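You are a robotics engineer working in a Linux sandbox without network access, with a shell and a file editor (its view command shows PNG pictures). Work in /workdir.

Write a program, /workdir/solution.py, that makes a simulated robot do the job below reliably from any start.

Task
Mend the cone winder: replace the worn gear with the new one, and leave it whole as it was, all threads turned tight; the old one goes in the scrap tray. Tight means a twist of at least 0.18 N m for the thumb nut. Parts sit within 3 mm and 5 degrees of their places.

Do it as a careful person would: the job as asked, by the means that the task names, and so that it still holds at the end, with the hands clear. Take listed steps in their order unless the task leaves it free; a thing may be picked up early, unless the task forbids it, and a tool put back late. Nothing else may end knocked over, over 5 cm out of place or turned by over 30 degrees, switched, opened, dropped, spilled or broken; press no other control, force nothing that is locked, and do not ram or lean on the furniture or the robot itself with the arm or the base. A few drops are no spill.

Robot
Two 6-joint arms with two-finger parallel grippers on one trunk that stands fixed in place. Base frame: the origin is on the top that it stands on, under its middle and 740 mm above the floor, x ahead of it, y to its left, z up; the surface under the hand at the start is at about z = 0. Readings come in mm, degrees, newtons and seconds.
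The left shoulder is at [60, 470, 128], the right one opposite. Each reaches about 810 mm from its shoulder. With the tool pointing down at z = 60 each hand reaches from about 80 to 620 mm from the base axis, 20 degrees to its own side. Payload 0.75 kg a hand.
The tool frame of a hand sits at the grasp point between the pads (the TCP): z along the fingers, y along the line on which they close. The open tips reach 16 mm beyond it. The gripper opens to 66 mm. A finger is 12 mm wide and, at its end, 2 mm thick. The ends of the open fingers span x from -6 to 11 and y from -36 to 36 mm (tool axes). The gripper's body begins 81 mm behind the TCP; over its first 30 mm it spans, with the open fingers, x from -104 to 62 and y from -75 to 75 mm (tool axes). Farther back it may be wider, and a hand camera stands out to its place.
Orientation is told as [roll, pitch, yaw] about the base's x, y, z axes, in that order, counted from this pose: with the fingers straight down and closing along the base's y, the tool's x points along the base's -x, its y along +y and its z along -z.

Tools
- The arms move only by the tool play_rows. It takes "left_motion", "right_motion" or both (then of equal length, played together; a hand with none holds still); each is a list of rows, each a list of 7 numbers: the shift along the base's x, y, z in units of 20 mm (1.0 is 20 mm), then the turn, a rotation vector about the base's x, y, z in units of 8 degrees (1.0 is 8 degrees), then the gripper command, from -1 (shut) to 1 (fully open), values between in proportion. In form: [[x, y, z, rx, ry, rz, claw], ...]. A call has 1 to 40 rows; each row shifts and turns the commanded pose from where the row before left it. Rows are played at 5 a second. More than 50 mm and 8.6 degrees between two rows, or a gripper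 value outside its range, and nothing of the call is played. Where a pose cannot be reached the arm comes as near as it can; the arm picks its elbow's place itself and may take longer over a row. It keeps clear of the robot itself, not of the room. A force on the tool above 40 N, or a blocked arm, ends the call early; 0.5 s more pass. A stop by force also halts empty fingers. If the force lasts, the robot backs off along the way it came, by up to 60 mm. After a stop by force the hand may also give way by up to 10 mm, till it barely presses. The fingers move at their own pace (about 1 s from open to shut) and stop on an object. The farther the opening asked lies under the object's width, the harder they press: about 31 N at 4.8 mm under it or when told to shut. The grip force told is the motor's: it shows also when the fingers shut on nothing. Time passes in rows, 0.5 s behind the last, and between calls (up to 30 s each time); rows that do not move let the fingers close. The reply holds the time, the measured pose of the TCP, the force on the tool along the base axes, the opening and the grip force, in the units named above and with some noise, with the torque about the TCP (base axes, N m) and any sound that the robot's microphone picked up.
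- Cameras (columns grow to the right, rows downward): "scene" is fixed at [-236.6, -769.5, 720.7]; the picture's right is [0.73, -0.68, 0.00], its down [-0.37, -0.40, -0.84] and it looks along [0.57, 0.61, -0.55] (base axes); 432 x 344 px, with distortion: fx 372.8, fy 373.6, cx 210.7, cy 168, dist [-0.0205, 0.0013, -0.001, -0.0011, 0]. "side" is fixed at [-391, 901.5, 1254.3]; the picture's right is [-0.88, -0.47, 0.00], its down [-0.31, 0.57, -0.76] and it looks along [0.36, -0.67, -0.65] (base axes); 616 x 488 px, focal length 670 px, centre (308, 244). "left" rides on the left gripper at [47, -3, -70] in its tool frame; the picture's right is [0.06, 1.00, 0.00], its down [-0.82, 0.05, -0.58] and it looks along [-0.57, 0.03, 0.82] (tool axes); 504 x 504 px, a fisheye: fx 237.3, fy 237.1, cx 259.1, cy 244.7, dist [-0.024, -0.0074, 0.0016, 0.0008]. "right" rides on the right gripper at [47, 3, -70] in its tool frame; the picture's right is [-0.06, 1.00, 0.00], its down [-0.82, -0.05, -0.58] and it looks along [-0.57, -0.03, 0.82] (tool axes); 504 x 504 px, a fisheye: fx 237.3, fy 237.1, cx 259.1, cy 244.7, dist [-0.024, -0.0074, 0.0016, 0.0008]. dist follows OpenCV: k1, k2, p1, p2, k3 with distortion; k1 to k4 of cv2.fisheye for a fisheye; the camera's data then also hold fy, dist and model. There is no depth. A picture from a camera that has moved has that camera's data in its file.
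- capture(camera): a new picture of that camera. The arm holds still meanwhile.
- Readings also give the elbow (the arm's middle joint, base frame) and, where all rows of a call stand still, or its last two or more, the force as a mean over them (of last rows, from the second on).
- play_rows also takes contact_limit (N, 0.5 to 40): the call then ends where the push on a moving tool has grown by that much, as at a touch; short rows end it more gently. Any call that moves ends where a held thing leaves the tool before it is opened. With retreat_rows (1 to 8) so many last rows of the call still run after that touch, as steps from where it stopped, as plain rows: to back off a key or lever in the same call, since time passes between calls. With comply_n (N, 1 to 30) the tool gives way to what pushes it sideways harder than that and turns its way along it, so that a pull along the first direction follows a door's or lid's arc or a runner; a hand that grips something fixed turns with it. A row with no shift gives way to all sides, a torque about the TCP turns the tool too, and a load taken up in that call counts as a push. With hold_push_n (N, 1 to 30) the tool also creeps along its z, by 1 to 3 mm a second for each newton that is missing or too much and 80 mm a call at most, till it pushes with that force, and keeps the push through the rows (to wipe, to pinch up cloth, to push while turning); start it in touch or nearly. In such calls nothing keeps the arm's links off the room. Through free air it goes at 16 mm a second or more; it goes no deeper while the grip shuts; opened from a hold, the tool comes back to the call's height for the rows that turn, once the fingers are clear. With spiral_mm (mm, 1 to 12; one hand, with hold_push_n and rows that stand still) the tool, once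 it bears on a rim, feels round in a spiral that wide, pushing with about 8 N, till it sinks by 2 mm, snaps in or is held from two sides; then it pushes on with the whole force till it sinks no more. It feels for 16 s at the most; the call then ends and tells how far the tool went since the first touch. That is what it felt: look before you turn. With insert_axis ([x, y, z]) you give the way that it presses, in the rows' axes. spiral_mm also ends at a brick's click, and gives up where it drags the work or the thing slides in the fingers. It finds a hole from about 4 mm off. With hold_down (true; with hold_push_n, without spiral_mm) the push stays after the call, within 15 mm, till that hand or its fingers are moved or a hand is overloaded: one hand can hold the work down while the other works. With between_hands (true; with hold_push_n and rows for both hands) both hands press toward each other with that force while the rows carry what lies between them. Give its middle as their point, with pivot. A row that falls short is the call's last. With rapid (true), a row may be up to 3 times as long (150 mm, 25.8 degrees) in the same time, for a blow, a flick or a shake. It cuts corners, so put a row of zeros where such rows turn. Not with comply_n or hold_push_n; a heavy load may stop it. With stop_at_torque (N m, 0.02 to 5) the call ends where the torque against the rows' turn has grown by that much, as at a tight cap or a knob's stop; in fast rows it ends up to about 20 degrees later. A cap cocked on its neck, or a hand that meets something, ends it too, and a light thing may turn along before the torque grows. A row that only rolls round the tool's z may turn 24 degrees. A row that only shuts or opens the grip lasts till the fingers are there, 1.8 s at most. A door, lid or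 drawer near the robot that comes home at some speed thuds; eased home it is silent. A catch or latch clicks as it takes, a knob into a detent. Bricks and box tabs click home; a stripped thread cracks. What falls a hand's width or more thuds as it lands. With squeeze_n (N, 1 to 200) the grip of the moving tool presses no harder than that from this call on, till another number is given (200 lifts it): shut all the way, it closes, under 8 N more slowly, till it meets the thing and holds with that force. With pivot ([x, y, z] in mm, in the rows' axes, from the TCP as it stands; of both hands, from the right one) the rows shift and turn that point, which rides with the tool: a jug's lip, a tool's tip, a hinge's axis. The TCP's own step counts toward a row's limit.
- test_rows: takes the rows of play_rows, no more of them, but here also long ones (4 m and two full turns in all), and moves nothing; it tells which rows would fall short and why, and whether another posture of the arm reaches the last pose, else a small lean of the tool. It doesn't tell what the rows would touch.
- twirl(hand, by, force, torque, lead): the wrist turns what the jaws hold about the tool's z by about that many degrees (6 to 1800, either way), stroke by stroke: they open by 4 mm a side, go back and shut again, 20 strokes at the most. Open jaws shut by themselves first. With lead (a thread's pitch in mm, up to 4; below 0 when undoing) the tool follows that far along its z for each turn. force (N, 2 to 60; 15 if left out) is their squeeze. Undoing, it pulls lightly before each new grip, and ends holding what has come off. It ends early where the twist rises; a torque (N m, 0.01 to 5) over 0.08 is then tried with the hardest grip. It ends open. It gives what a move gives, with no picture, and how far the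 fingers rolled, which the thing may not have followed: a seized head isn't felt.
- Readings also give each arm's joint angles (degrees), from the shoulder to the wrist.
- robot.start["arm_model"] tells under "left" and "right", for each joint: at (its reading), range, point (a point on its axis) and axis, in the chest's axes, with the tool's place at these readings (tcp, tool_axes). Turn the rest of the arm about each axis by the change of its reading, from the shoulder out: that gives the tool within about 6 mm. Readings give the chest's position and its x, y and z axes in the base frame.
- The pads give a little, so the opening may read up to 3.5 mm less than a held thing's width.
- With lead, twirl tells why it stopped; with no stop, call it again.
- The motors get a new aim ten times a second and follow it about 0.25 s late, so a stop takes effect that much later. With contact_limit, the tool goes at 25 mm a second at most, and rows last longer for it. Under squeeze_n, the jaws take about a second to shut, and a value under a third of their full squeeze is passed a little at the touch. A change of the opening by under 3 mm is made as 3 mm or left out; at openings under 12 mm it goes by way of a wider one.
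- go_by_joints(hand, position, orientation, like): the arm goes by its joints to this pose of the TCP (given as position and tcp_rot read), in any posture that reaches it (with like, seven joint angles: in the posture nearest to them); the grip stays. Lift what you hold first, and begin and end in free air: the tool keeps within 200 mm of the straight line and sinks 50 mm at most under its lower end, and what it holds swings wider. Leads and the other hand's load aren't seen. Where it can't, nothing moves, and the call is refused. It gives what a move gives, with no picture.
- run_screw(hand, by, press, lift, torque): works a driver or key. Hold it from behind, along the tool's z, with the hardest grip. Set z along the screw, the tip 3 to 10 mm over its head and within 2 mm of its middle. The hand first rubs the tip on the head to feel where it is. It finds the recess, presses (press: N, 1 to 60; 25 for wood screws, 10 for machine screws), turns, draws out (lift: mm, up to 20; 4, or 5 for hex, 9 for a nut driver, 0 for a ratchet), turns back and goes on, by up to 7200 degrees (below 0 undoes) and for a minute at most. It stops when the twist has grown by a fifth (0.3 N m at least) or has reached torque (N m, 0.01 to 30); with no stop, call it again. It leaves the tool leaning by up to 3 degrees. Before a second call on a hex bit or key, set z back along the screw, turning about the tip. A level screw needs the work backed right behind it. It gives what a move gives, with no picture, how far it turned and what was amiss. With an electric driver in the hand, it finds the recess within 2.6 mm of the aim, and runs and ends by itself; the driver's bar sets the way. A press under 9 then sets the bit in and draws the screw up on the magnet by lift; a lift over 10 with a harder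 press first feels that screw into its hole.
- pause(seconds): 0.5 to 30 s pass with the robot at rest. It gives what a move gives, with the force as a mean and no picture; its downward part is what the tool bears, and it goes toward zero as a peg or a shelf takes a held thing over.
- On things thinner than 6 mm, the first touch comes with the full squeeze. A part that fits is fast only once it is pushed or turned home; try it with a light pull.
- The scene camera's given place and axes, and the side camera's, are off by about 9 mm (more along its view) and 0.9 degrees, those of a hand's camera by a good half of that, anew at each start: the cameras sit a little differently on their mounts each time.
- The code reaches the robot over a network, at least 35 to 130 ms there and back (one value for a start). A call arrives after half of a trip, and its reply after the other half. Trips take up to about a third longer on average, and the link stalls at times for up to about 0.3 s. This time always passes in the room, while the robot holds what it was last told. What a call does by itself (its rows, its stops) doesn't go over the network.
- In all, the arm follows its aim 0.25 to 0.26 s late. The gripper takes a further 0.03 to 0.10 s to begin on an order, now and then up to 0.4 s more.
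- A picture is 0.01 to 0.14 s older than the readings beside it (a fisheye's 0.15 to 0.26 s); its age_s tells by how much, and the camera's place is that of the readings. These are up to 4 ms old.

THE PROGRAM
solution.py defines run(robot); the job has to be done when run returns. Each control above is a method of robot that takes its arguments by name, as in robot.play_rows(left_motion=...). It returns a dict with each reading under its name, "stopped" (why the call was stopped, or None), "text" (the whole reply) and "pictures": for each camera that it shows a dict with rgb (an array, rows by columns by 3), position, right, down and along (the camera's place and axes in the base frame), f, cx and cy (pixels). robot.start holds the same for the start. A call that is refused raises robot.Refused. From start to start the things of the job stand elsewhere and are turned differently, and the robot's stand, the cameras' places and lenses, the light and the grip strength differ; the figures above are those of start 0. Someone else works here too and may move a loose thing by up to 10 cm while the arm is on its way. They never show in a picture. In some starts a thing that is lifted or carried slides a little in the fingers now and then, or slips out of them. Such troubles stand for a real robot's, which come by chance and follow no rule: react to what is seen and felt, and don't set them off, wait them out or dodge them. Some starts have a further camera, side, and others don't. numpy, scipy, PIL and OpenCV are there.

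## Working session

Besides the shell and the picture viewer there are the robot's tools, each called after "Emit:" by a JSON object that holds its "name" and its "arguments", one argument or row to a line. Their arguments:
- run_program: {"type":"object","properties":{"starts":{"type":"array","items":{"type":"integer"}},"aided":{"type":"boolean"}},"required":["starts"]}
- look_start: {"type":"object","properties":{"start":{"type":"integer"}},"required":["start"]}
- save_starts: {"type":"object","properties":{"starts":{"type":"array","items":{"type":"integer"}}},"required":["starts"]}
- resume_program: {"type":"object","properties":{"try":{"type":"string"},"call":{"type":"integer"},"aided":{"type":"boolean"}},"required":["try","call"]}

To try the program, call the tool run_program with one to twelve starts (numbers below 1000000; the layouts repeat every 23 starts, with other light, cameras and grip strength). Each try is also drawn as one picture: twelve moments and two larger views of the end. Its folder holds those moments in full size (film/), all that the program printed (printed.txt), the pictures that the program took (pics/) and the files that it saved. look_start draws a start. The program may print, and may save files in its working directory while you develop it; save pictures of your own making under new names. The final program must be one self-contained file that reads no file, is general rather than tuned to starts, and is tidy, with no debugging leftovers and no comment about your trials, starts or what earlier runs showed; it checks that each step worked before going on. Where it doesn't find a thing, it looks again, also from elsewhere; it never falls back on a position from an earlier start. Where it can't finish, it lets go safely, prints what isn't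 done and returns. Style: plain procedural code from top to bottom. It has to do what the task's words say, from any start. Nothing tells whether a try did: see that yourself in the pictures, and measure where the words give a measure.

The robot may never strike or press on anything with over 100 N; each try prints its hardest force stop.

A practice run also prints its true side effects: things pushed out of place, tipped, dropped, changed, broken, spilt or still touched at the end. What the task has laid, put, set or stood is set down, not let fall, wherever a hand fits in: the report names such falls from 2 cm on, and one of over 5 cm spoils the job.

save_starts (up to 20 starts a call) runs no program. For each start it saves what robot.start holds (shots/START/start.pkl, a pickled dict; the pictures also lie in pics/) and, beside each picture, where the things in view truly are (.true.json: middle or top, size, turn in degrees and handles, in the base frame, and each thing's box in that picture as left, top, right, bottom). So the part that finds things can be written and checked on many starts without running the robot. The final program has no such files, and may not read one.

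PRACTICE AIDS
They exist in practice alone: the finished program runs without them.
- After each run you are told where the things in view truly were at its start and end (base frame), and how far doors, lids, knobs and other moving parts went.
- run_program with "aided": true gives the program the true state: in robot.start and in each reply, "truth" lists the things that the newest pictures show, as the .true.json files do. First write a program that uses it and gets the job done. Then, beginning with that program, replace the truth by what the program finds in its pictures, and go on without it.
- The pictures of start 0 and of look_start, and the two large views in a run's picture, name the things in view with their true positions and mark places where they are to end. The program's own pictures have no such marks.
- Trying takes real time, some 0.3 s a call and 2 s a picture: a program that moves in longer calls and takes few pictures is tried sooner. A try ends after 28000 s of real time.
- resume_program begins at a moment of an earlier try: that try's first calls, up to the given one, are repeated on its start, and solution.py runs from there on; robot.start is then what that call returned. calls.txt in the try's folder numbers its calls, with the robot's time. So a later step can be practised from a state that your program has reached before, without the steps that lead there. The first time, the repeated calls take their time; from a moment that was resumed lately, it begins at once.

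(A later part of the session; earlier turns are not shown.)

```bash
cd /workdir && cat dev/p4_look.py
```

```text
# ---------------------------------------------------------------- seeing where the hands and the parts are


def prepare(pic):
    pic = dict(pic)
    pic["image"] = pic["rgb"].astype(np.float32)
    return pic


def project_any(pic, points):
    """Pixels of points in the frame of any camera, and whether they are in its picture."""
    if pic.get("model") == "fisheye":
        pixels = project(pic, points)
        return pixels, in_view(pic, pixels, 3)
    flat = points[..., :2] / np.maximum(points[..., 2:], 1)
    flat = flat * (1 + pic.get("dist", [0])[0] * np.minimum((flat ** 2).sum(-1, keepdims=True), 2))
    pixels = flat * [pic["f"], pic.get("fy", pic["f"])] + [pic["cx"], pic["cy"]]
    return pixels, (pixels > 0).all(-1) & (pixels < np.array(pic["rgb"].shape[1::-1]) - 1).all(-1)


def guess_winder(pictures, around, span, yaws):
    """The pose in the base frame at which the winder's teal base and red crank best match the pictures."""
    inner = [(x, y, 30) for x in (-46, -38, 38, 46) for y in range(-90, 135, 14) if abs(x) > 40 or abs(y + 55) < 25]
    outer = [(x, y, 22) for x in (-62, 62) for y in range(-90, 135, 14)]
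    outer += [(x, y, 22) for x in range(-40, 41, 16) for y in (-113, 153)]
    crank = [(0, y, 94) for y in (66, 72, 78, 90, 98)]
    points = np.array(inner + outer + crank, float)
    offsets = np.arange(-span, span + 1, 6.0)
    shifts = np.stack(np.meshgrid(offsets, offsets, [0.0]), -1).reshape(-1, 1, 3)
    scores = np.zeros((len(yaws), len(shifts)))
    for pic in pictures:
        tone = tones(cv2.GaussianBlur(pic["rgb"], (0, 0), 1.0))
        teal = np.clip((-tone[..., 1] - 0.25) / 0.2, 0, 1) * (np.abs(tone[..., 2]) < 0.25)
        red = np.clip((tone[..., 1] - 0.45) / 0.25, 0, 1)
        maps = [cv2.GaussianBlur(m.astype(np.float32), (0, 0), blur) for m, blur in ((teal, 2), (red, 4))]
        for number, yaw in enumerate(yaws):
            placed = apply(around @ pose(turn=(0, 0, yaw)), points) + shifts
            pixels, seen = project_any(pic, apply(inv(camera_pose(pic)), placed))
            teal, red = [sample(m, pixels) * seen for m in maps]
            scores[number] += teal[:, :len(inner)].mean(1) - teal[:, len(inner):-len(crank)].mean(1)
            scores[number] += 0.3 * red[:, -len(crank):].mean(1)
    number, best = np.unravel_index(scores.argmax(), scores.shape)
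    return moved(around @ pose(turn=(0, 0, yaws[number])), shifts[best, 0])


def snap(hand):
    """A picture from a hand's camera, with the room's pose in it as the arm's joints tell it."""
    time.sleep(0.4)  # a picture is older than the readings beside it, so the arm has to stand for a moment
    reply = session["robot"].capture(camera=hand)
    pic = prepare(reply["pictures"][hand])
    pic["hand"], pic["tool"] = hand, inv(arms[hand]["mount"])
    pic["fingers"] = finger_shape(float(reading(hand, "width")))
    arms[hand]["q"] = solve(hand, camera_pose(pic) @ inv(arms[hand]["given mount"]), arms[hand]["q"])
    pic["room"] = pic["tool"] @ inv(hand_pose(hand))
    return pic


def frame_of(holder):
    """The pose in the room of what a part can be on: the room itself, a hand or another part."""
    if holder == "room":
        return np.eye(4)
    return hand_pose(holder) if holder in HANDS else frame_of(parts[holder]["on"]) @ parts[holder]["pose"]


def note(name, holder, T):
    """Remembers that a part is on this holder, at pose T in the room."""
    parts[name] = {"on": holder, "pose": inv(frame_of(holder)) @ T}


def other(hand):
    return HANDS[1 - HANDS.index(hand)]


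def scene_of(pic):
    """What a picture is expected to show."""
    hand = pic["hand"]
    scene = {name: (SHAPES[name], pic["room"] @ frame_of(name)) for name in parts}
    scene.update({name: (SHAPES[name], pic["tool"] @ part["pose"]) for name, part in parts.items() if part["on"] == hand})
    scene[hand] = (pic["fingers"], pic["tool"])
    scene[other(hand)] = (finger_shape(float(reading(other(hand), "width"))), pic["room"] @ hand_pose(other(hand)))
    return scene


def modelled(hand, q, errors):
    """The hand's pose as its camera would tell it, given the errors of the joints' readings, of the arm's place and
    of the camera's mount; and how that pose changes with each error."""
    frame = moved(arms[hand]["first frame"], errors[6:12])
    T, J = chain(hand, q + errors[:6])
    T, R, one, nil = frame @ T, frame[:3, :3], np.eye(3), np.zeros((3, 3))
    lever = np.radians(np.cross(one, T[:3, 3] - frame[:3, 3])).T
    J = np.block([[R @ J[:3], one, lever, T[:3, :3], nil], [R @ J[3:], nil, one, nil, T[:3, :3]]])
    return T @ pose(errors[12:15], errors[15:]), J


def calibrate():
    """Finds both arms' errors and the winder's place on the board from all sightings so far, by a Kalman filter."""
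    spread = [2, 2, 2, 3.5, 3, 2.5, 50, 50, 3, 0.3, 0.3, 5, 0.4, 0.3, 0.4, 0.2, 0.2, 0.2]
    places = {"left": slice(3, 21), "right": slice(21, 39)}
    for _ in range(3):
        known, state, doubt = session["errors"], np.zeros(39), np.diag(np.r_[0.4, 0.4, 0.1, spread, spread] ** 2)
        for hand, q, seen, base, noise, drift in session["sightings"]:
            doubt[:3, :3] += drift ** 2 * np.diag([1, 1, 0.2])
            doubt[places[hand], places[hand]][:6, :6] += 0.008 ** 2 * np.eye(6)
            G = np.zeros((9, 39))
            G[:3, :3] = np.eye(3)
            T, G[3:, places[hand]] = modelled(hand, q, known[places[hand]])
            miss = np.r_[base - known[:3], gap(T, seen)] - G @ (state - known)
            expected = G @ doubt @ G.T
            oddness = max(1.0, miss @ np.linalg.solve(expected + noise, miss) / 20)
            gain = doubt @ G.T @ inv(expected + oddness * noise)
            state, doubt = state + gain @ miss, doubt - gain @ G @ doubt
        session["errors"] = state
    parts["base"]["pose"] = pose((*state[:2], 0), state[2] * Z)
    for hand, place in places.items():
        arm, errors = arms[hand], state[place]
        arm["offsets"], arm["frame"] = errors[:6], moved(arm["first frame"], errors[6:12])
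        arm["mount"] = pose(errors[12:15], errors[15:]) @ arm["finger mount"]


def look(hand, reaches=(6, 3, 2, 2), spread=(3, 3, 3, 0.7, 0.7, 0.7), base_spread=1.5):
    """Takes a picture and learns from the board and the winder in it where the hand and the winder truly are."""
    pic = snap(hand)
    scene = scene_of(pic)
    winder = ["base"] + [name for name, part in parts.items() if part["on"] == "base"]
    outside = [name for name in scene if name != hand and parts.get(name, {}).get("on") != hand]
    movers = [(winder, pic["room"] @ pose(frame_of("base")[:3, 3]), base_spread * np.array([1, 1, 0, 0, 0, 0.5])),
              (outside, pic["room"] @ pose(hand_pose(hand)[:3, 3]), spread)]
    landmarks = ["board", "base"] + [name for name in winder if name in session["untouched"]]
    scene, quality, doubt = fit(pic, scene, landmarks, movers, reaches)
    count = sum(count for count, _ in quality.values())
    pic["located"] = count >= 80 and count >= 0.55 * sum(count / share for count, share in quality.values() if count)
    pic["winder seen"] = pic["located"] and quality["base"][0] >= 40 and quality["base"][1] >= 0.55
    camera = inv(scene["board"][1])
    base = gap(np.eye(4), camera @ scene["base"][1])[[0, 1, 5]]
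    log("look", hand, " ".join(f"{n[:2]}{c}/{s:.2f}" for n, (c, s) in quality.items()), gap(hand_pose(hand), camera @ pic["tool"]), hand_pose(hand)[:3, 3].round(), base, session["errors"][:3])
    if pic["located"]:
        signs, floor = np.r_[np.ones(3), -np.ones(6)], np.array([0.3, 0.3, 0.1, 0.25, 0.25, 0.25, 0.06, 0.06, 0.04])
        noise = doubt * np.outer(signs, signs) + np.diag(floor ** 2)
        shift = base - session["errors"][:3]
        pushed = pic["winder seen"] and shift @ np.linalg.solve(noise[:3, :3], shift) > 16
        seen = camera @ inv(arms[hand]["finger mount"])
        session["sightings"].append((hand, arms[hand]["q"], seen, base, noise, 30 if pushed else session["drift"]))
        session["drift"] = 0.03
        calibrate()
        pic["tool"] = inv(arms[hand]["mount"])
        pic["room"] = pic["tool"] @ inv(hand_pose(hand))
    keep(pic)
    return pic


def find_mount(hand, pic):
    """Finds how the camera sits on the hand from the fingers' outline."""
    given = inv(arms[hand]["given mount"])
    backdrop = [slab("mat", (0, 0), (3000, 3000), 1, [(0, 200), (0, 210)], step=1e4, trust=0)]

    def fitted(T, spread, reaches):
        scene = {hand: (pic["fingers"], T), "backdrop": (backdrop, given)}
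        scene, quality, _ = fit(pic, scene, [hand], [([hand], T, spread)], reaches)
        return (*quality[hand], scene[hand][1])

    shifts = np.r_[np.zeros((1, 3)), 5 * np.eye(3), -5 * np.eye(3)]
    tries = [fitted(given @ pose(shift), (4, 4, 4, 0.1, 0.1, 0.1), (14, 8, 4, 2)) for shift in shifts]
    count, share, T = fitted(max(tries, key=lambda found: found[0])[2], (2, 2, 2, 0.3, 0.3, 0.3), (4, 2, 2))
    log("mount", hand, count, round(share, 2), gap(arms[hand]["given mount"], inv(T)))
    if share > 0.7:
        arms[hand]["mount"] = arms[hand]["finger mount"] = inv(T)
    return share > 0.7


def get_bearings(hand, views):
    """Calibrates a hand's camera and its arm from pictures of the winder at these poses."""
    arm, mounted, found = arms[hand], False, 0
    swing(hand, views[0])
    for view in views:
        go(hand, view)
        if found:
            found += look(hand, (14, 8, 4, 2, 2), (8, 8, 8, 2, 2, 2), 0.5)["winder seen"]
            continue
        pic = snap(hand)
        mounted = mounted or find_mount(hand, pic)
        if mounted:
            frame, winder = arm["frame"], guess_winder([pic], inv(arm["first frame"]), 66, np.arange(-10, 11, 2.5))
            arm["frame"] = inv(winder) @ camera_pose(pic) @ inv(arm["mount"]) @ inv(chain(hand, arm["q"])[0])
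            found = int(look(hand, (20, 14, 10, 6, 3, 2), (20, 20, 20, 4, 4, 4), 0.5)["located"])
            arm["frame"] = arm["frame"] if found else frame
    if found < 2:
        raise Unfinished(f"the {hand} camera did not find the winder")


# ---------------------------------------------------------------- finding the loose parts


def tooth_phase(pic, T):
    """The turn about its axis that puts the teeth of a gear at pose T (camera's frame) on those in the picture."""
    a = np.radians(np.arange(0, 360, 1.0))
    ring = apply(T, np.c_[32 * np.cos(a), 32 * np.sin(a), np.full(360, 8.0)])
    level = tones(sample(pic["image"], project(pic, ring)[None]))[0, :, 0]
    return np.degrees(np.angle(((level - level.mean()) * np.exp(32j * a)).sum())) / 32


def refit(pic, name, guess, about, spread, reaches=(6, 3, 2, 2)):
    """Fits a part near a guess of its pose. spread is in the axes of the frame about; both are given in the room.

    Returns how many points of its outline fit, their share of all, and its pose.
    """
    scene, frame = scene_of(pic), pic["room"] @ about
    scene[name] = (SHAPES[name], pic["room"] @ guess)
    scene, quality, _ = fit(pic, scene, [name], [([name], frame, spread)], reaches)
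    if name in TOOTHED:
        T = scene[name][1] @ pose(turn=tooth_phase(pic, scene[name][1]) * Z)
        scene[name] = (TOOTHED[name], T)
        scene, quality, _ = fit(pic, scene, [name], [([name], T, (0, 0, 0, 0, 0, 3)), ([name], frame, spread)], (3, 2, 2))
    return (*quality[name], inv(pic["room"]) @ scene[name][1])


def corners_of(name):
    return np.concatenate([s["corners"] for s in SHAPES[name]])


def middle_of(name, T):
    corners = corners_of(name)
    return apply(T, (corners.min(0) + corners.max(0)) / 2)


def ground_at(x, y, leave_out):
    """The height of what a thing would lie on at this place."""
    above = inv(pose((x, y, 500)))
    scene = {name: (SHAPES[name], above @ frame_of(name)) for name in parts if name != leave_out and not holder_of(name)}
    return max(0.0, 500 - cast(scene, -Z[None])[0][0])


def holder_of(name):
    return parts[name]["on"] if name in parts and parts[name]["on"] in HANDS else None


def resting(name, place, tilt=(0, 0, 0), yaw=0.0):
    """The pose of a part that lies with its middle over this place."""
    T = pose(turn=yaw * Z) @ pose(turn=tilt)
    T = moved(T, np.r_[place[:2] - middle_of(name, T)[:2], 0])
    return raised(T, ground_at(*place[:2], name) - apply(T, corners_of(name))[:, 2].min())


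def fit_lying(pic, name, guess, reaches=(8, 4, 2, 2)):
    """Fits a part that lies about. A gear may lean on something; the other parts are taken to lie as guessed."""
    spread = (4, 4, 3, 6, 6, 0) if name in TOOTHED else (4, 4, 0.4, 0.3, 0.3, 4)
    return refit(pic, name, guess, pose(middle_of(name, guess)), spread, reaches)


def convincing(name, count, share):
    return count >= 20 and share >= (0.42 if name == "worn gear" else 0.55)


def confirm(pic, name):
    """Whether a part still lies about where it was. If so, its pose is brought up to date."""
    count, share, T = fit_lying(pic, name, frame_of(name))
    log("confirm", name, count, round(share, 2), T[:3, 3], T[:3, 2] * 57.3, gap(frame_of(name), T))
    if convincing(name, count, share):
        note(name, "room", T)
    return convincing(name, count, share)


def search(pic, name, around, radius):
    """Looks for a part by its colour and its outline, in every way that it can lie, within a radius of a place."""
    rows, cols = pic["rgb"].shape[:2]
    pixels = np.stack(np.meshgrid(np.arange(0, cols, 2.0), np.arange(0, rows, 2.0)), -1)
    directions = rays(pic, pixels)
    scene = {thing: entry for thing, entry in scene_of(pic).items() if thing != name}
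    _, paint, thing = [a.reshape(pixels.shape[:2]) for a in cast(scene, directions.reshape(-1, 3))]
    own = SHAPES[name][0]["paint"]
    odd = tones(cv2.GaussianBlur(pic["image"], (0, 0), 0.8)[::2, ::2]) - PAINT_TONES[paint]
    odd -= np.median(odd[thing == "board"], axis=0) if (thing == "board").sum() > 500 else 0
    contrast = PAINT_TONES[own] - PAINT_TONES[paint]
    strength = np.maximum((contrast ** 2).sum(-1), 0.02)
    along = (odd * contrast).sum(-1) / strength
    astray = np.sqrt(((odd - along[..., None] * contrast) ** 2).sum(-1) / strength)
    likeness = np.clip(np.minimum(along, 1.2) - 0.5 * astray, 0, 1) * in_view(pic, pixels, 4) * ~np.isin(thing, HANDS)
    likeness = likeness.astype(np.float32)

    camera = inv(pic["room"])
    half = np.ptp(corners_of(name), axis=0)

    def place_at(direction, height):
        way = direction @ camera[:3, :3].T
        return camera[:3, 3] + way * ((height - camera[2, 3]) / np.minimum(way[..., 2], -0.05))[..., None]

    places = place_at(directions, MAT_Z + half.min() / 2)
    blur = 0.15 * np.median(half) * pic["f"] / camera[2, 3]
    smooth = cv2.GaussianBlur(likeness, (0, 0), blur) - 0.7 * cv2.GaussianBlur(likeness, (0, 0), 3 * blur)
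    peaks = (smooth == cv2.dilate(smooth, np.ones((15, 15)))) & (smooth > 0.08)
    peaks &= np.linalg.norm(places[..., :2] - around[:2], axis=-1) < radius
    guesses = []
    for row, col in sorted(np.argwhere(peaks), key=lambda peak: -smooth[tuple(peak)])[:5]:
        width = int(0.75 * half.max() * pic["f"] / size(places[row, col] - camera[:3, 3]) / 2) + 3
        padded = np.pad(likeness, 2 * width)
        window = directions[np.clip(np.arange(row - width, row + width + 1), 0, len(pixels) - 1)]
        window = window[:, np.clip(np.arange(col - width, col + width + 1), 0, pixels.shape[1] - 1)]
        for tilt, yaws in RESTS[name]:
            for yaw in yaws:
                T = resting(name, places[row, col], tilt, yaw)
                paints = cast({name: (SHAPES[name], pic["room"] @ T)}, window.reshape(-1, 3))[1]
                template = (paints == own).reshape(window.shape[:2]).astype(np.float32)
                match = cv2.matchTemplate(padded[row:row + 4 * width + 1, col:col + 4 * width + 1], template, cv2.TM_CCOEFF_NORMED)
                _, score, _, best = cv2.minMaxLoc(match)
                middle = middle_of(name, T)
                pixel = project(pic, apply(pic["room"], middle)) + 2.0 * (np.array(best) - width)
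                guesses.append((score, place_at(rays(pic, pixel), middle[2]), tilt, yaw))
    fits = []
    for score, place, tilt, yaw in sorted(guesses, key=lambda guess: -guess[0])[:5]:
        count, share, T = fit_lying(pic, name, resting(name, place, tilt, yaw), (8, 6, 4, 2, 2))
        log("search", name, round(score, 2), place, tilt, yaw, count, round(share, 2), T[:3, 3], T[:3, 2] * 57.3)
        if score > 0.45 and convincing(name, count, share):
            fits.append((score + share, T))
    if fits:
        note(name, "room", max(fits, key=lambda found: found[0])[1])
    return bool(fits)
```

```bash
cd /workdir && cat dev/p5_handle.py
```

```text
# ---------------------------------------------------------------- moving among the things

TIP = np.array([3.6, 0, 16.0])  # the middle of the fingertips in the tool's frame
TABLE = [slab("wood", (0, 0), (900, 900), 0.1, [(0, -50), (0, 0)], step=1e4)]
SHOVED = 1.5  # by how many mm the winder may have slid on the board when it was touched
USUAL_YAW = {"left": 90.0, "right": -85.0}


def tips(place, yaw, pitch=0.0):
    """The pose of a hand whose fingertips are at this place."""
    return down(place, yaw, pitch) @ pose(-TIP)


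def yaw_of(T):
    return float(np.degrees(np.arctan2(-T[0, 1], T[1, 1])))


def separation(one, two, least):
    """How far apart two things are at least, if that is less than least. Each is given by its solids and its pose."""
    T = inv(one[1]) @ two[1]
    back, middles, radii = inv(T), apply(T, [b["middle"] for b in two[0]]), np.array([b["radius"] for b in two[0]])
    for a in one[0]:
        for number in np.flatnonzero(np.linalg.norm(middles - a["middle"], axis=1) - radii - a["radius"] < least):
            b = two[0][number]
            apart = [((apply(M, far["corners"]) @ near["normals"].T).min(0) - near["offsets"]).max()
                     for near, far, M in ((a, b, T), (b, a, back))]
            least = min(least, max(apart))
    return least


def is_clear(hand, poses, margin, width=None, leave_out=None):
    """Whether the hand, with what it holds, keeps this far from everything else at all these poses."""
    own = [(finger_shape(width or float(reading(hand, "width"))), np.eye(4))]
    own += [(SHAPES[name], part["pose"]) for name, part in parts.items() if part["on"] == hand]
    things = [(SHAPES[name], frame_of(name)) for name in parts if name not in ("board", leave_out) and holder_of(name) != hand]
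    things += [(TABLE, np.eye(4)), (finger_shape(float(reading(other(hand), "width"))), hand_pose(other(hand)))]
    return all(separation((solids, T @ local), thing, margin) >= margin for T in poses for solids, local in own for thing in things)


def within_reach(hand, *poses):
    return all(posture(hand, T) is not None for T in poses)


def travel(hand, goal):
    """Goes to a pose by the lowest way that keeps clear of everything: up, across and down."""
    start = hand_pose(hand)
    for margin in (14, 7):
        for height in np.arange(max(start[2, 3], goal[2, 3]), 280, 10):
            ends = [raised(T, height - T[2, 3]) for T in (start, goal)]
            if is_clear(hand, ends, margin) and is_clear(hand, line(hand, *ends, 18), margin):
                if height < max(start[2, 3], goal[2, 3]) + 1 or within_reach(hand, *ends):
                    log("travel", hand, start[:3, 3].round(), goal[:3, 3].round(), round(yaw_of(goal)), "at", round(height))
                    return go(hand, *[T for T, end in zip(ends, (start, goal)) if height > end[2, 3] + 1], goal)
                break
    raise Unfinished(f"the {hand} hand has no clear way")


def stand_aside(hand):
    travel(hand, down((20, 230 if hand == "left" else -230, 195), USUAL_YAW[hand] / 2))


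def lower(hand, goal, speed=4.0):
    """Lowers the hand straight to a pose, giving way to what it meets. Returns how far above it the hand stays."""
    stopped = follow(hand, line(hand, hand_pose(hand), goal, speed), free=False)
    if stopped:
        raise Mishap(f"the {hand} arm was stopped on its way down ({stopped})")
    return hand_pose(hand)[2, 3] - goal[2, 3]


def touch_down(hand, goal):
    """Lowers the hand till it, or what it holds, bears on what is expected at this pose."""
    for depth in (2, 5, 8):
        if lower(hand, raised(goal, -depth)) > 1.5:
            return True
    return False


# ---------------------------------------------------------------- taking and putting the parts

ROUND = ("worn gear", "new gear", "nut", "head")
GRIPS = {  # where the fingertips go in the part's frame, the opening before, and the opening when it is held
    "worn gear": ((0, 0, 11), 44, 20.5), "new gear": ((0, 0, 11), 44, 20.5), "bridge": ((0, 22, 2.5), 50, 29.4),
    "nut": ((0, 0, 4), 44, 25.4), "head": ((0, 0, 9.5), 56, 34.8), "crank": ((0, 0, 7), 44, 25.0),
}


def view_of(hand, place, height):
    """A pose within reach from which the hand's camera looks down on a place, or on one as near to it as it can."""
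    shoulder = apply(arms[hand]["frame"], arms[hand]["points"][1])
    for share in np.arange(0, 0.7, 0.08):
        for turn in (0, 45, -45, 90, -90, 180):
            above = np.r_[place[:2] + share * (shoulder[:2] - place[:2]), height]
            view = down(above, USUAL_YAW[hand] + turn) @ pose((-35, 0, 0))
            if within_reach(hand, view, raised(view, 25)) and is_clear(hand, [view], 15):
                return view
    return None


def locate(hand, name):
    """Looks for a part that lies about: where it was last, around there, and then all over the hand's side."""
    side = 1 if hand == "left" else -1
    places = [np.array([x, side * y]) for x, y in ((-20, 210), (20, 330), (110, 130), (-90, 90), (90, 0), (-80, 330))]
    if name in parts:
        last = middle_of(name, frame_of(name))[:2]
        places = [last + shift for shift in ((0, 0), (-60, 60), (60, -60), (60, 60), (-60, -60))] + places
    set_opening(hand, 66)
    for place in places:
        view = view_of(hand, place, 130)
        view = view_of(hand, place, 180) if view is None else view
        if view is None:
            continue
        travel(hand, view)
        pic = look(hand)
        if name in parts and confirm(pic, name):
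            return
        if search(pic, name, place, 150):
            return
    raise Unfinished(f"the {name} was not found")


def choose_grip(hand, name):
    """A pose of the hand in a part's frame, as upright as may be, that is within reach and clear of other things."""
    (point, opening, _), T = GRIPS[name], frame_of(name)
    yaws = np.arange(0, 360, 15) + USUAL_YAW[hand] - yaw_of(T) if name in ROUND else [USUAL_YAW[hand], -USUAL_YAW[hand]]
    grips = [(tips(point, yaw, pitch), abs(pitch)) for yaw in yaws for pitch in range(-45, 46, 15)]

    def awkwardness(entry):
        at = T @ entry[0]
        return max(angle_between(at[:3, 2], -Z), entry[1]) + 0.1 * abs(wrapped(yaw_of(at) - USUAL_YAW[hand]))

    grips = [grip for grip, _ in sorted(grips, key=awkwardness) if angle_between((T @ grip)[:3, 2], -Z) < 58]
    for margin, count in ((7, 24), (2, len(grips))):
        for grip in grips[:count]:
            way = [T @ grip @ pose(-back * Z) for back in (0, 20, 45)]
            if is_clear(hand, way, margin, opening, name) and within_reach(hand, way[0], way[-1]):
                return grip
    raise Unfinished(f"the {hand} hand cannot get at the {name}")


def close_on(hand, name, grip):
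    """Comes down on a part, checking on the way where it is, and shuts the fingers on it."""
    _, opening, width = GRIPS[name]
    set_opening(hand, opening)
    travel(hand, frame_of(name) @ grip @ pose(-55 * Z))
    for back in (55, 20):
        if back < 55:
            go(hand, frame_of(name) @ grip @ pose(-back * Z), speed=14)
        pic = look(hand)
        if parts[name]["on"] == "room" and not confirm(pic, name):
            raise Mishap(f"the {name} is not where it was")
    arrive(hand, frame_of(name) @ grip, TIP, across=0.8)
    relax(hand)
    found = set_opening(hand, 0)
    status(hand, "shut " + name)
    if abs(found - width) > 2.5:
        set_opening(hand, opening)
        raise Mishap(f"the fingers shut to {found:.0f} mm on the {name}")
    if parts[name]["on"] == "base":
        session["drift"] = SHOVED
    T = inv(hand_pose(hand)) @ frame_of(name)
    parts[name] = {"on": hand, "pose": moved(T, -apply(T, GRIPS[name][0])[1] * Y)}
    session["untouched"].discard(name)


def fit_held(pic, name):
    """Fits a held part where it was in the fingers; failing that, also slid and turned between them."""
    before = frame_of(name)
    about = hand_pose(pic["hand"]) @ pose(TIP - 4 * Z)
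    best = refit(pic, name, before, about, (1.5, 0.5, 1.5, 0.7, 2, 0.7))
    if best[1] < 0.7:
        slides = [pose((x, 0, z), (0, tilt, 0)) for x in (0, -7, 7) for z in (0, 6) for tilt in (0, -9, 9, -20, 20)]
        fits = [refit(pic, name, about @ slide @ inv(about) @ before, about, (4, 0.5, 4, 1, 7, 1), (12, 6, 3, 2, 2))
                for slide in slides]
        found = max(fits, key=lambda found: found[1] * min(found[0], 60))
        best = found if found[1] > best[1] + 0.1 else best
    return best


def check_grip(hand, name):
    """Looks how a part sits in the fingers, and where the hand is."""
    if abs(reading(hand, "width") - GRIPS[name][2]) > 4:
        raise Mishap(f"the {name} has slipped out of the fingers")
    count, share, T = fit_held(look(hand), name)
    log("grip", name, count, round(share, 2), gap(parts[name]["pose"], inv(hand_pose(hand)) @ T))
    note(name, hand, T)


def carrying(hand, name, T, yaw):
    """The hand's pose that puts the held part at pose T; a round part is turned so that the hand has this yaw."""
    back = inv(parts[name]["pose"])
    return T @ pose(turn=(yaw - yaw_of(T @ back) if name in ROUND else 0) * Z) @ back


def let_go(hand, name, holder):
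    relax(hand)
    note(name, holder, frame_of(name))
    set_opening(hand, GRIPS[name][1])
    go(hand, hand_pose(hand) @ pose(-35 * Z), speed=12)


def set_down(hand, name, goal):
    """Carries the held part to where the hand has this pose, till it bears."""
    local = parts[name]["pose"]
    travel(hand, raised(goal, 16))
    check_grip(hand, name)
    goal = goal @ local @ inv(parts[name]["pose"])
    go(hand, raised(goal, 4), speed=5)
    if not touch_down(hand, goal):
        raise Mishap(f"the {name} did not come to rest")
    status(hand, "down " + name)


def parking_place(hand, name):
    """The hand's pose that stands the held part on a free place of the board."""
    side, tilt = 1 if hand == "left" else -1, RESTS[name][0][0]
    wished = {"head": (110, -160), "nut": (105, -85), "crank": (-10, 205), "bridge": (130, 120)}.get(name, (-10, side * 180))
    shifts = [(x, y) for x in range(-150, 61, 15) for y in range(-120, 121, 15)]
    yaws = [yaw_of(hand_pose(hand))] + [USUAL_YAW[hand] + turn for turn in (0, 90, -90, 180)]
    for shift in sorted(shifts, key=size):
        T = resting(name, np.add(wished, shift), tilt)
        x, y = apply(T, corners_of(name))[:, :2].T
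        if x.min() < -68 or x.max() > 198 or y.max() > 272 or abs(apply(T, corners_of(name))[:, 2].min() - MAT_Z) > 1:
            continue
        for yaw in yaws if name in ROUND else [0]:
            goal = carrying(hand, name, T, yaw)
            if is_clear(hand, [raised(goal, 12)], 20, GRIPS[name][1]) and within_reach(hand, goal, raised(goal, 80)):
                return goal
    raise Unfinished(f"there is no free place for the {name}")


def park(hand, name):
    set_down(hand, name, parking_place(hand, name))
    let_go(hand, name, "room")


def fetch(hand, name):
    """Takes a part that lies about."""
    if holder_of(name) != hand:
        locate(hand, name)
        close_on(hand, name, choose_grip(hand, name))
    go(hand, raised(hand_pose(hand), 12), speed=6)
    check_grip(hand, name)


ENTRIES = {"new gear": 46, "bridge": 21, "nut": 11, "head": 15, "crank": 15}  # where each meets its pin, over its seat
FEELING = [(0, 0)] + [radius * np.array([np.cos(a), np.sin(a)]) for radius in (1.2, 2.4) for a in np.arange(6) * np.pi / 3]


def height_over_seat(name):
    return (frame_of(name) - SEATS[name])[2, 3]


def seating(hand, name, yaw, height, shift=(0, 0)):
    return carrying(hand, name, moved(frame_of("base") @ SEATS[name], np.r_[shift, height]), yaw)


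def thread(hand, name, yaw):
    """Brings the held part's hole over the end of its pin or shaft and a few mm down it."""
    entry = ENTRIES[name]
    travel(hand, seating(hand, name, yaw, entry + 20))
    check_grip(hand, name)
    arrive(hand, seating(hand, name, yaw, entry), parts[name]["pose"][:3, 3], 9, across=1.2, along=2)
    for shift in FEELING:
        check_grip(hand, name)
        trim(hand, seating(hand, name, yaw, entry, shift), parts[name]["pose"][:3, 3], 3, about=0.4 if name == "bridge" else 1.5)
        log("over", name, gap(frame_of("base") @ SEATS[name], frame_of(name))[:5]); truth(name, "base")
        for _ in range(2):
            if height_over_seat(name) > entry - 2.5:
                sink(hand, height_over_seat(name) - entry + 4)
                log("sunk", name, gap(frame_of("base") @ SEATS[name], frame_of(name))[:5], reading(hand, "force"))
        truth(name, "base")
        if height_over_seat(name) < entry - 2:
            return
        relax(hand)
        sink(hand, -4)
    raise Mishap(f"the {name} did not go onto its pin")
```

```bash
cd /workdir && cat dev/p6_job.py dev/hooks.py dev/mk.sh dev/dk.py dev/dv.py
```

```text
# ---------------------------------------------------------------- the steps of the job


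def begin(robot):
    """Finds the winder and calibrates both arms on it."""
    seated = ["worn gear", "bridge", "nut", "head", "crank"]
    session.update(robot=robot, reply=robot.start, untouched=set(seated[1:]), errors=np.zeros(39), sightings=[], drift=0.03)
    parts.update({name: {"on": "room", "pose": np.eye(4)} for name in ("board", "base")})
    parts.update({name: {"on": "base", "pose": SEATS[name]} for name in seated})
    winder = guess_winder(list(robot.start["pictures"].values()), pose((260, 20, 0)), 180, np.arange(-30, 31, 5))
    for hand in HANDS:
        set_up_arm(hand)
        mount = arms[hand]["mount"]
        arms[hand].update({"frame": inv(winder), "first frame": inv(winder), "given mount": mount, "finger mount": mount})
    go("left", down((60, 230, 215)))
    get_bearings("right", [down((20, -70, 200)), down((20, -70, 190), -45), down((0, -90, 190), -85, 25),
                           down((0, -70, 185), 60), down((0, -80, 185), 170)])
    stand_aside("right")
    get_bearings("left", [down((20, 40, 215)), down((0, 60, 190), -100), down((20, 60, 190), 45), down((0, 40, 175), 85, 20)])


def steady_winder(hand):
    """Presses the winder down by its nut, since it is light enough to come up with what is pulled off it."""
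    goal = frame_of("base") @ (tips((0, 4, 84.6), 85, 20) if hand == "left" else tips((0, -4, 85.5), -85, 35))
    set_opening(hand, 16)
    travel(hand, raised(goal, 18))
    look(hand)
    arrive(hand, raised(goal, 3), TIP, across=1.5, along=2)
    if not touch_down(hand, goal):
        raise Mishap(f"the {hand} hand did not meet the nut")
    follow(hand, [hand_pose(hand)] * 2, free=False, force=(0, 0, -12))
    status(hand, "steady")


def pull_off(hand, name, pitch):
    """Pulls the head or the crank off its shaft and stands it on the board."""
    if parts[name]["on"] == "base":
        steady_winder(other(hand))
        close_on(hand, name, tips(GRIPS[name][0], USUAL_YAW[hand], pitch))
        start = hand_pose(hand)
        for height, force in ((26, 12), (38, 0), (50, 0)):
            follow(hand, line(hand, hand_pose(hand), raised(start, height if force else hand_pose(hand)[2, 3] - start[2, 3] + 12), 5), free=False, force=force * Z)
            status(hand, "pull"); truth(name, "base")
            if hand_pose(hand)[2, 3] > start[2, 3] + 18:
                break
        check_grip(hand, name)
        truth(name, "base")
        relax(other(hand))
        go(other(hand), hand_pose(other(hand)) @ pose(-60 * Z), speed=14)
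        stand_aside(other(hand))
    else:
        fetch(hand, name)
    park(hand, name)


STROKE = 330  # degrees by which the wrist turns the nut at a time
PITCH = 1.25  # mm by which the nut rises in a turn
LOOSE = 7.0  # how high over its seat the nut leaves the thread


def nut_yaw(hand, wrist):
    """The yaw of a hand over the nut whose last joint is at this angle, counted clockwise."""
    usual = posture(hand, frame_of("base") @ SEATS["nut"] @ tips(GRIPS["nut"][0], USUAL_YAW[hand]))
    return USUAL_YAW[hand] + arms[hand]["spin"] * usual[5] - wrist


def grip_seated_nut(hand, wrist, squeeze=200):
    """Shuts the open fingers on the nut on its pin, with the wrist at this angle."""
    yaw = nut_yaw(hand, wrist)

    def goal():
        return frame_of("base") @ pose(parts["nut"]["pose"][:3, 3]) @ tips(GRIPS["nut"][0], yaw)

    set_opening(hand, GRIPS["nut"][1])
    near = size(apply(hand_pose(hand), TIP) - apply(goal(), TIP)) < 8
    if near:
        roll(hand, wrist - arms[hand]["spin"] * arms[hand]["q"][5])
    else:
        travel(hand, raised(goal(), 25))
    session["drift"] = SHOVED
    look(hand)
    (trim if near else arrive)(hand, goal(), TIP, across=0.9, along=1.8, about=5)
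    relax(hand)
    if abs(set_opening(hand, 0, squeeze) - GRIPS["nut"][2]) > 2.5:
        raise Mishap("the fingers missed the nut")
    status(hand, "shut")


def follows_a_pull(hand):
    """Whether what the hand holds comes along when it is pulled lightly."""
    relax(hand)
    start = hand_pose(hand)
    sink(hand, -6)
    status(hand, "pull")
    relax(hand)
    return hand_pose(hand)[2, 3] > start[2, 3] + 3.5


def take_nut_off(hand):
    """Undoes the nut stroke by stroke till it follows a light pull, and stands it on the board."""
    session["untouched"].discard("nut")
    for _ in range(12):
        if parts["nut"]["on"] != "base":
            break
        grip_seated_nut(hand, STROKE / 2)
        stopped = twist(hand, -STROKE, TIP)
        status(hand, "twisted"); truth("nut")
        if stopped:
            raise Mishap(f"the nut did not turn ({stopped})")
        parts["nut"]["pose"] = raised(SEATS["nut"], min(height_over_seat("nut") + PITCH * STROKE / 360, LOOSE))
        relax(hand)
        held = inv(hand_pose(hand)) @ frame_of("nut")
        if height_over_seat("nut") > LOOSE - 2 and follows_a_pull(hand):
            parts["nut"] = {"on": hand, "pose": moved(held, -held[1, 3] * Y)}
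            session["drift"] = SHOVED
    else:
        raise Unfinished("the nut does not come off")
    fetch(hand, "nut")
    park(hand, "nut")


def twisting(hand):
    """The twist in N m that the wrist puts clockwise on what the hand holds, with the joint's friction."""
    return -reading(hand, "moment") @ read_pose(hand)[:3, 2]


def start_nut(hand):
    """Sets the nut on its pin and gives it the first turn."""
    fetch(hand, "nut")
    thread(hand, "nut", nut_yaw(hand, -STROKE / 2))
    relax(hand)
    sink(hand, 2)
    stopped = twist(hand, STROKE, apply(parts["nut"]["pose"], GRIPS["nut"][0]), stop_at_torque=0.25)
    status(hand, "twisted"); truth("nut")
    if stopped or follows_a_pull(hand):
        raise Mishap("the nut did not take the thread")
    parts["nut"] = {"on": "base", "pose": raised(SEATS["nut"], LOOSE - PITCH * STROKE / 360)}


def put_nut_on(hand):
    """Runs the nut down with a light grip, then turns it tight in small steps with the hardest."""
    if parts["nut"]["on"] != "base":
        start_nut(hand)
    for _ in range(12):
        grip_seated_nut(hand, -STROKE / 2, 18)
        stopped = twist(hand, STROKE, TIP, stop_at_torque=0.12)
        status(hand, "twisted"); truth("nut")
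        parts["nut"]["pose"] = raised(SEATS["nut"], max(height_over_seat("nut") - PITCH * STROKE / 360, 0))
        relax(hand)
        if stopped:
            break
    grip_seated_nut(hand, 0)
    follow(hand, [hand_pose(hand)] * 2, free=False, force=(0, 0, -6))
    for _ in range(25):
        roll(hand, 2)
        log("tighten", twisting(hand), arms[hand]["aim"][5] - arms[hand]["q"][5], arms[hand]["q"][5])
        if twisting(hand) > 0.4:
            break
    truth("nut", "base")
    session["drift"] = SHOVED
    let_go(hand, "nut", "base")
    parts["nut"]["pose"] = SEATS["nut"]


def press_on(hand, name):
    """Presses the head or the crank onto its shaft."""
    fetch(hand, name)
    thread(hand, name, USUAL_YAW[hand])
    for force in (5, 10, 15, 20, 25, 30):
        follow(hand, line(hand, hand_pose(hand), seating(hand, name, USUAL_YAW[hand], 0), 3), free=False, force=-force * Z)
        status(hand, f"press {force} {height_over_seat(name):.1f}"); truth(name)
        if "click" in session["reply"]["text"]:
            break
    session["drift"] = SHOVED
    let_go(hand, name, "base")
    parts[name]["pose"] = SEATS[name]


def lift_off(hand, name):
    """Lifts a loose part off the pin and the shafts."""
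    if parts[name]["on"] == "base":
        close_on(hand, name, choose_grip(hand, name))
        start = hand_pose(hand)
        for height in (6, 16, 32, 55)[:3 if name == "bridge" else 4]:
            lower(hand, raised(start, height))
            status(hand, "lift")
    fetch(hand, name)


def take_bridge_off(hand):
    lift_off(hand, "bridge")
    set_down(hand, "bridge", parking_place(hand, "bridge"))
    relax(hand)


def scrap_worn_gear(hand):
    lift_off(hand, "worn gear")
    tray = frame_of("tray") @ pose((0, 0, 4))
    set_down(hand, "worn gear", carrying(hand, "worn gear", tray, USUAL_YAW[hand]))
    let_go(hand, "worn gear", "room")


def fit_loose(hand, name):
    """Puts the new gear or the bridge in its place."""
    fetch(hand, name)
    thread(hand, name, USUAL_YAW[hand])
    for height in np.arange(ENTRIES[name] - 12, 3, -12):
        lower(hand, seating(hand, name, USUAL_YAW[hand], height))
        status(hand, "in")
    touch_down(hand, seating(hand, name, USUAL_YAW[hand], 0))
    log("seated", name, gap(frame_of("base") @ SEATS[name], frame_of(name))); truth(name, "base")
    session["drift"] = SHOVED
    let_go(hand, name, "base")
    parts[name]["pose"] = SEATS[name]


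def persist(step, *arguments):
    return step(*arguments)


def run(robot):
    persist(begin, robot)
    persist(locate, "right", "new gear")
    persist(locate, "right", "tray")
    persist(pull_off, "right", "head", 30)
    persist(pull_off, "left", "crank", 10)
    persist(stand_aside, "left")
    persist(take_nut_off, "right")
    persist(stand_aside, "right")
    persist(take_bridge_off, "left")
    persist(scrap_worn_gear, "right")
    persist(fit_loose, "right", "new gear")
    persist(stand_aside, "right")
    persist(fit_loose, "left", "bridge")
    persist(stand_aside, "left")
    persist(put_nut_on, "right")
    persist(press_on, "right", "head")
    persist(stand_aside, "right")
    persist(press_on, "left", "crank")
    persist(stand_aside, "left")


import pickle
np.set_printoptions(precision=2, suppress=True, linewidth=200)
KEPT = []
DEV = {"from": None, "step": 0, "truth": True, "until": None}
def log(*a):
    print(f"[{session['reply']['clock']:.0f}]", *a)
def keep(pic):
    n = len(KEPT); KEPT.append(n)
    d = {k: v for k, v in pic.items() if k not in ("image", "fingers", "rgb")}
    d["png"] = cv2.imencode(".png", pic["rgb"])[1]
    d["width"] = float(reading(pic["hand"], "width")); d["parts"] = {k: dict(v) for k, v in parts.items()}; d["clock"] = session["reply"]["clock"]
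    d["widths"] = {h: float(reading(h, "width")) for h in HANDS}; d["untouched"] = set(session["untouched"]); d["q"] = arms[pic["hand"]]["q"]; d["hands"] = {h: hand_pose(h) for h in HANDS}; d["truth"] = session["reply"].get("truth")
    pickle.dump(d, open(f"k{session['reply']['clock']:06.1f}_{n}.pkl", "wb"))
def status(hand, tag=""):
    r = session["reply"]; T = hand_pose(hand)
    log(tag, hand, T[:3, 3], turn_of(T @ inv(DOWN)), "F", r[hand + "_force"], "M", r[hand + "_moment"], "w", r[hand + "_width"], r[hand + "_grasp_force"], r["stopped"], [l for l in r["text"].split("\n") if not l.startswith(("left_", "right_", "chest", "clock", "left joints", "right joints", "truth"))])
def truth(*names):
    if "truth" not in session["robot"].start or not DEV["truth"]: return
    r = session["robot"].capture(camera="side" if "side" in session["robot"].start["pictures"] or DEV.get("side") else "scene")
    for t in r.get("truth", {"things": []})["things"] if isinstance(r.get("truth"), dict) else r.get("truth", []):
        if "centre" in t and any(n in t["name"] for n in names): log("TRUE", t["name"], t["centre"], t.get("yaw"), t.get("tilt"))
def save_state(tag):
    pickle.dump((arms, parts, {k: v for k, v in session.items() if k not in ("robot", "reply")}), open(f"state_{tag}.pkl", "wb")); log("STATE", tag, session["reply"]["clock"])
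TRACE = []
_use = use
def use(tool, **arguments):
    r = _use(tool, **arguments)
    TRACE.append({"tool": tool, "args": arguments, "reply": {k: v for k, v in r.items() if k not in ("pictures", "truth")}, "q": {h: arms[h]["q"].copy() for h in HANDS}, "true": {h: hand_pose(h) for h in HANDS}, "aim": {h: arms[h]["aim"].copy() for h in HANDS}})
    return r
def save_trace():
    pickle.dump((TRACE, arms), open("trace.pkl", "wb"))
def load_state(robot, path):
    session.update(robot=robot, reply=robot.start)
    a, p, *s = pickle.load(open(path, "rb")); arms.update(a); parts.update(p); session.update(*s)
_persist = persist
def persist(step, *arguments):
    DEV["step"] += 1
    if DEV["from"] and DEV["step"] <= DEV["from"][1]: return
    if DEV["until"] and DEV["step"] > DEV["until"]: return
    if step is not begin: log("STEP", DEV["step"], step.__name__, *arguments)
    _persist(step, *arguments); save_state(DEV["step"])
_run = run
def run(robot):
    if DEV["from"]: load_state(robot, f"/workdir/runs/{DEV['from'][0]}/state_{DEV['from'][1]}.pkl")
    try: _run(robot)
    finally: save_trace()
def mean_force(hand):
    play(hand, [row_of(hand, np.zeros(6))] * 3); return session["reply"].get(hand + "_mean force")
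#!/bin/bash
# mk.sh [extra.py ...]; env FROM="run step", UNTIL=step
cd /workdir; cat dev/p1_vision.py dev/p2_shapes.py dev/p3_arm.py dev/p4_look.py dev/p5_handle.py dev/p6_job.py dev/hooks.py > solution.py
if [ -n "$FROM" ]; then set -- "$@"; r=${FROM% *}; s=${FROM#* }; echo "DEV['from'] = ('$r', $s)" >> solution.py
  t=$(grep "STATE $s " runs/$r/printed.txt | awk '{print $4}'); echo "resume $r call $(awk -v t=$t '$2<=t+0.051{n=$1}END{print n}' runs/$r/calls.txt)"; fi
if [ -n "$UNTIL" ]; then echo "DEV['until'] = $UNTIL" >> solution.py; fi
for f in "$@"; do cat $f >> solution.py; done
python3 -m py_compile solution.py && rm -rf __pycache__
import sys; sys.path.insert(0,"/workdir/dev")
from dv import *
import pickle,glob
for f in ('p2_shapes','p3_arm','p4_look','p5_handle','p6_job'): exec(open(f'/workdir/dev/{f}.py').read())
def loadk(path):
    d=pickle.load(open(path,'rb')); d['rgb']=cv2.imdecode(d['png'],1); d['image']=d['rgb'].astype(np.float32); d['name']=path
    d['fingers']=finger_shape(d['width']); return d
def ks(run): return sorted(glob.glob(f'/workdir/runs/{run}/k*.pkl'))
def plane(pic,T,z,x0,x1,y0,y1,res=0.125):
    xs=np.arange(x0,x1,res); ys=np.arange(y0,y1,res); P=np.stack(np.meshgrid(xs,ys,[z]),-1)[:,:,0]
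    return sample(pic['rgb'],project(pic,apply(T,P)))[:,:,::-1].copy()

def log(*a): print(*a)
def keep(p): pass
def enter(p):
    """make the offline state equal to that of picture p"""
    global hand_pose, reading
    parts.clear(); parts.update({k:dict(v) for k,v in p['parts'].items()}); session['untouched']=p.get('seated',p.get('untouched',set()))
    hand_pose=lambda h:p['hands'][h]
    reading=lambda h,n:p['widths'][h]
import sys,json,os
sys.path.insert(0,'/workdir/dev')
exec(open('/workdir/dev/p1_vision.py').read())
np.set_printoptions(precision=2,suppress=True,linewidth=170)
def load(path):
    path=path[:-4] if path.endswith('.png') else path
    d=json.load(open(path+'.json'))
    for k in ('position','right','down','along','dist'):
        if k in d: d[k]=np.array(d[k],float)
    d['rgb']=cv2.imread(path+'.png')[:,:,::-1].copy(); d['image']=d['rgb'].astype(np.float32); d['name']=path
    return d
def draw(pic,scene,whiches,sc=3,crop=None,edges=True,allrim=False):
    im=cv2.resize(pic['rgb'][:,:,::-1],None,fx=sc,fy=sc,interpolation=cv2.INTER_CUBIC)
    def pt(p): return tuple(int(round(x)) for x in (np.array(p)+0.5)*sc-0.5)
    for w in whiches:
        if allrim:
            solids,T=scene[w]; eye=inv(T)[:3,3]
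            for s in solids:
                sight=eye-s['points']; rim=((sight*s['one']).sum(1)>0)!=((sight*s['other']).sum(1)>0)
                for p in project(pic,apply(T,s['points'][rim])): cv2.circle(im,pt(p),1,(255,0,255),-1)
            continue
        L=outline(pic,scene,[w])
        if not len(L['points']): continue
        o,c=find_edges(pic,L,2)
        for p,n,oo,cc in zip(L['pixels'],L['normal'],o,c):
            col=(0,255,0) if cc>0 and abs(oo)<0.5 else (0,200,255) if cc>0 and abs(oo)<1 else (0,0,255) if cc>0 else (255,0,255)
            cv2.circle(im,pt(p),1,col,-1)
    if crop: im=im[int(crop[1]*sc):int(crop[3]*sc),int(crop[0]*sc):int(crop[2]*sc)]
    cv2.putText(im,pic.get('name','')[-22:],(3,14),0,0.5,(0,255,255),1)
    return im
def grid(ims,cols,out):
    h=max(i.shape[0] for i in ims);w=max(i.shape[1] for i in ims); rows=(len(ims)+cols-1)//cols
    M=np.zeros((rows*h,cols*w,3),np.uint8)
    for k,i in enumerate(ims): M[k//cols*h:k//cols*h+i.shape[0],k%cols*w:k%cols*w+i.shape[1]]=i
    cv2.imwrite(out,M)
```

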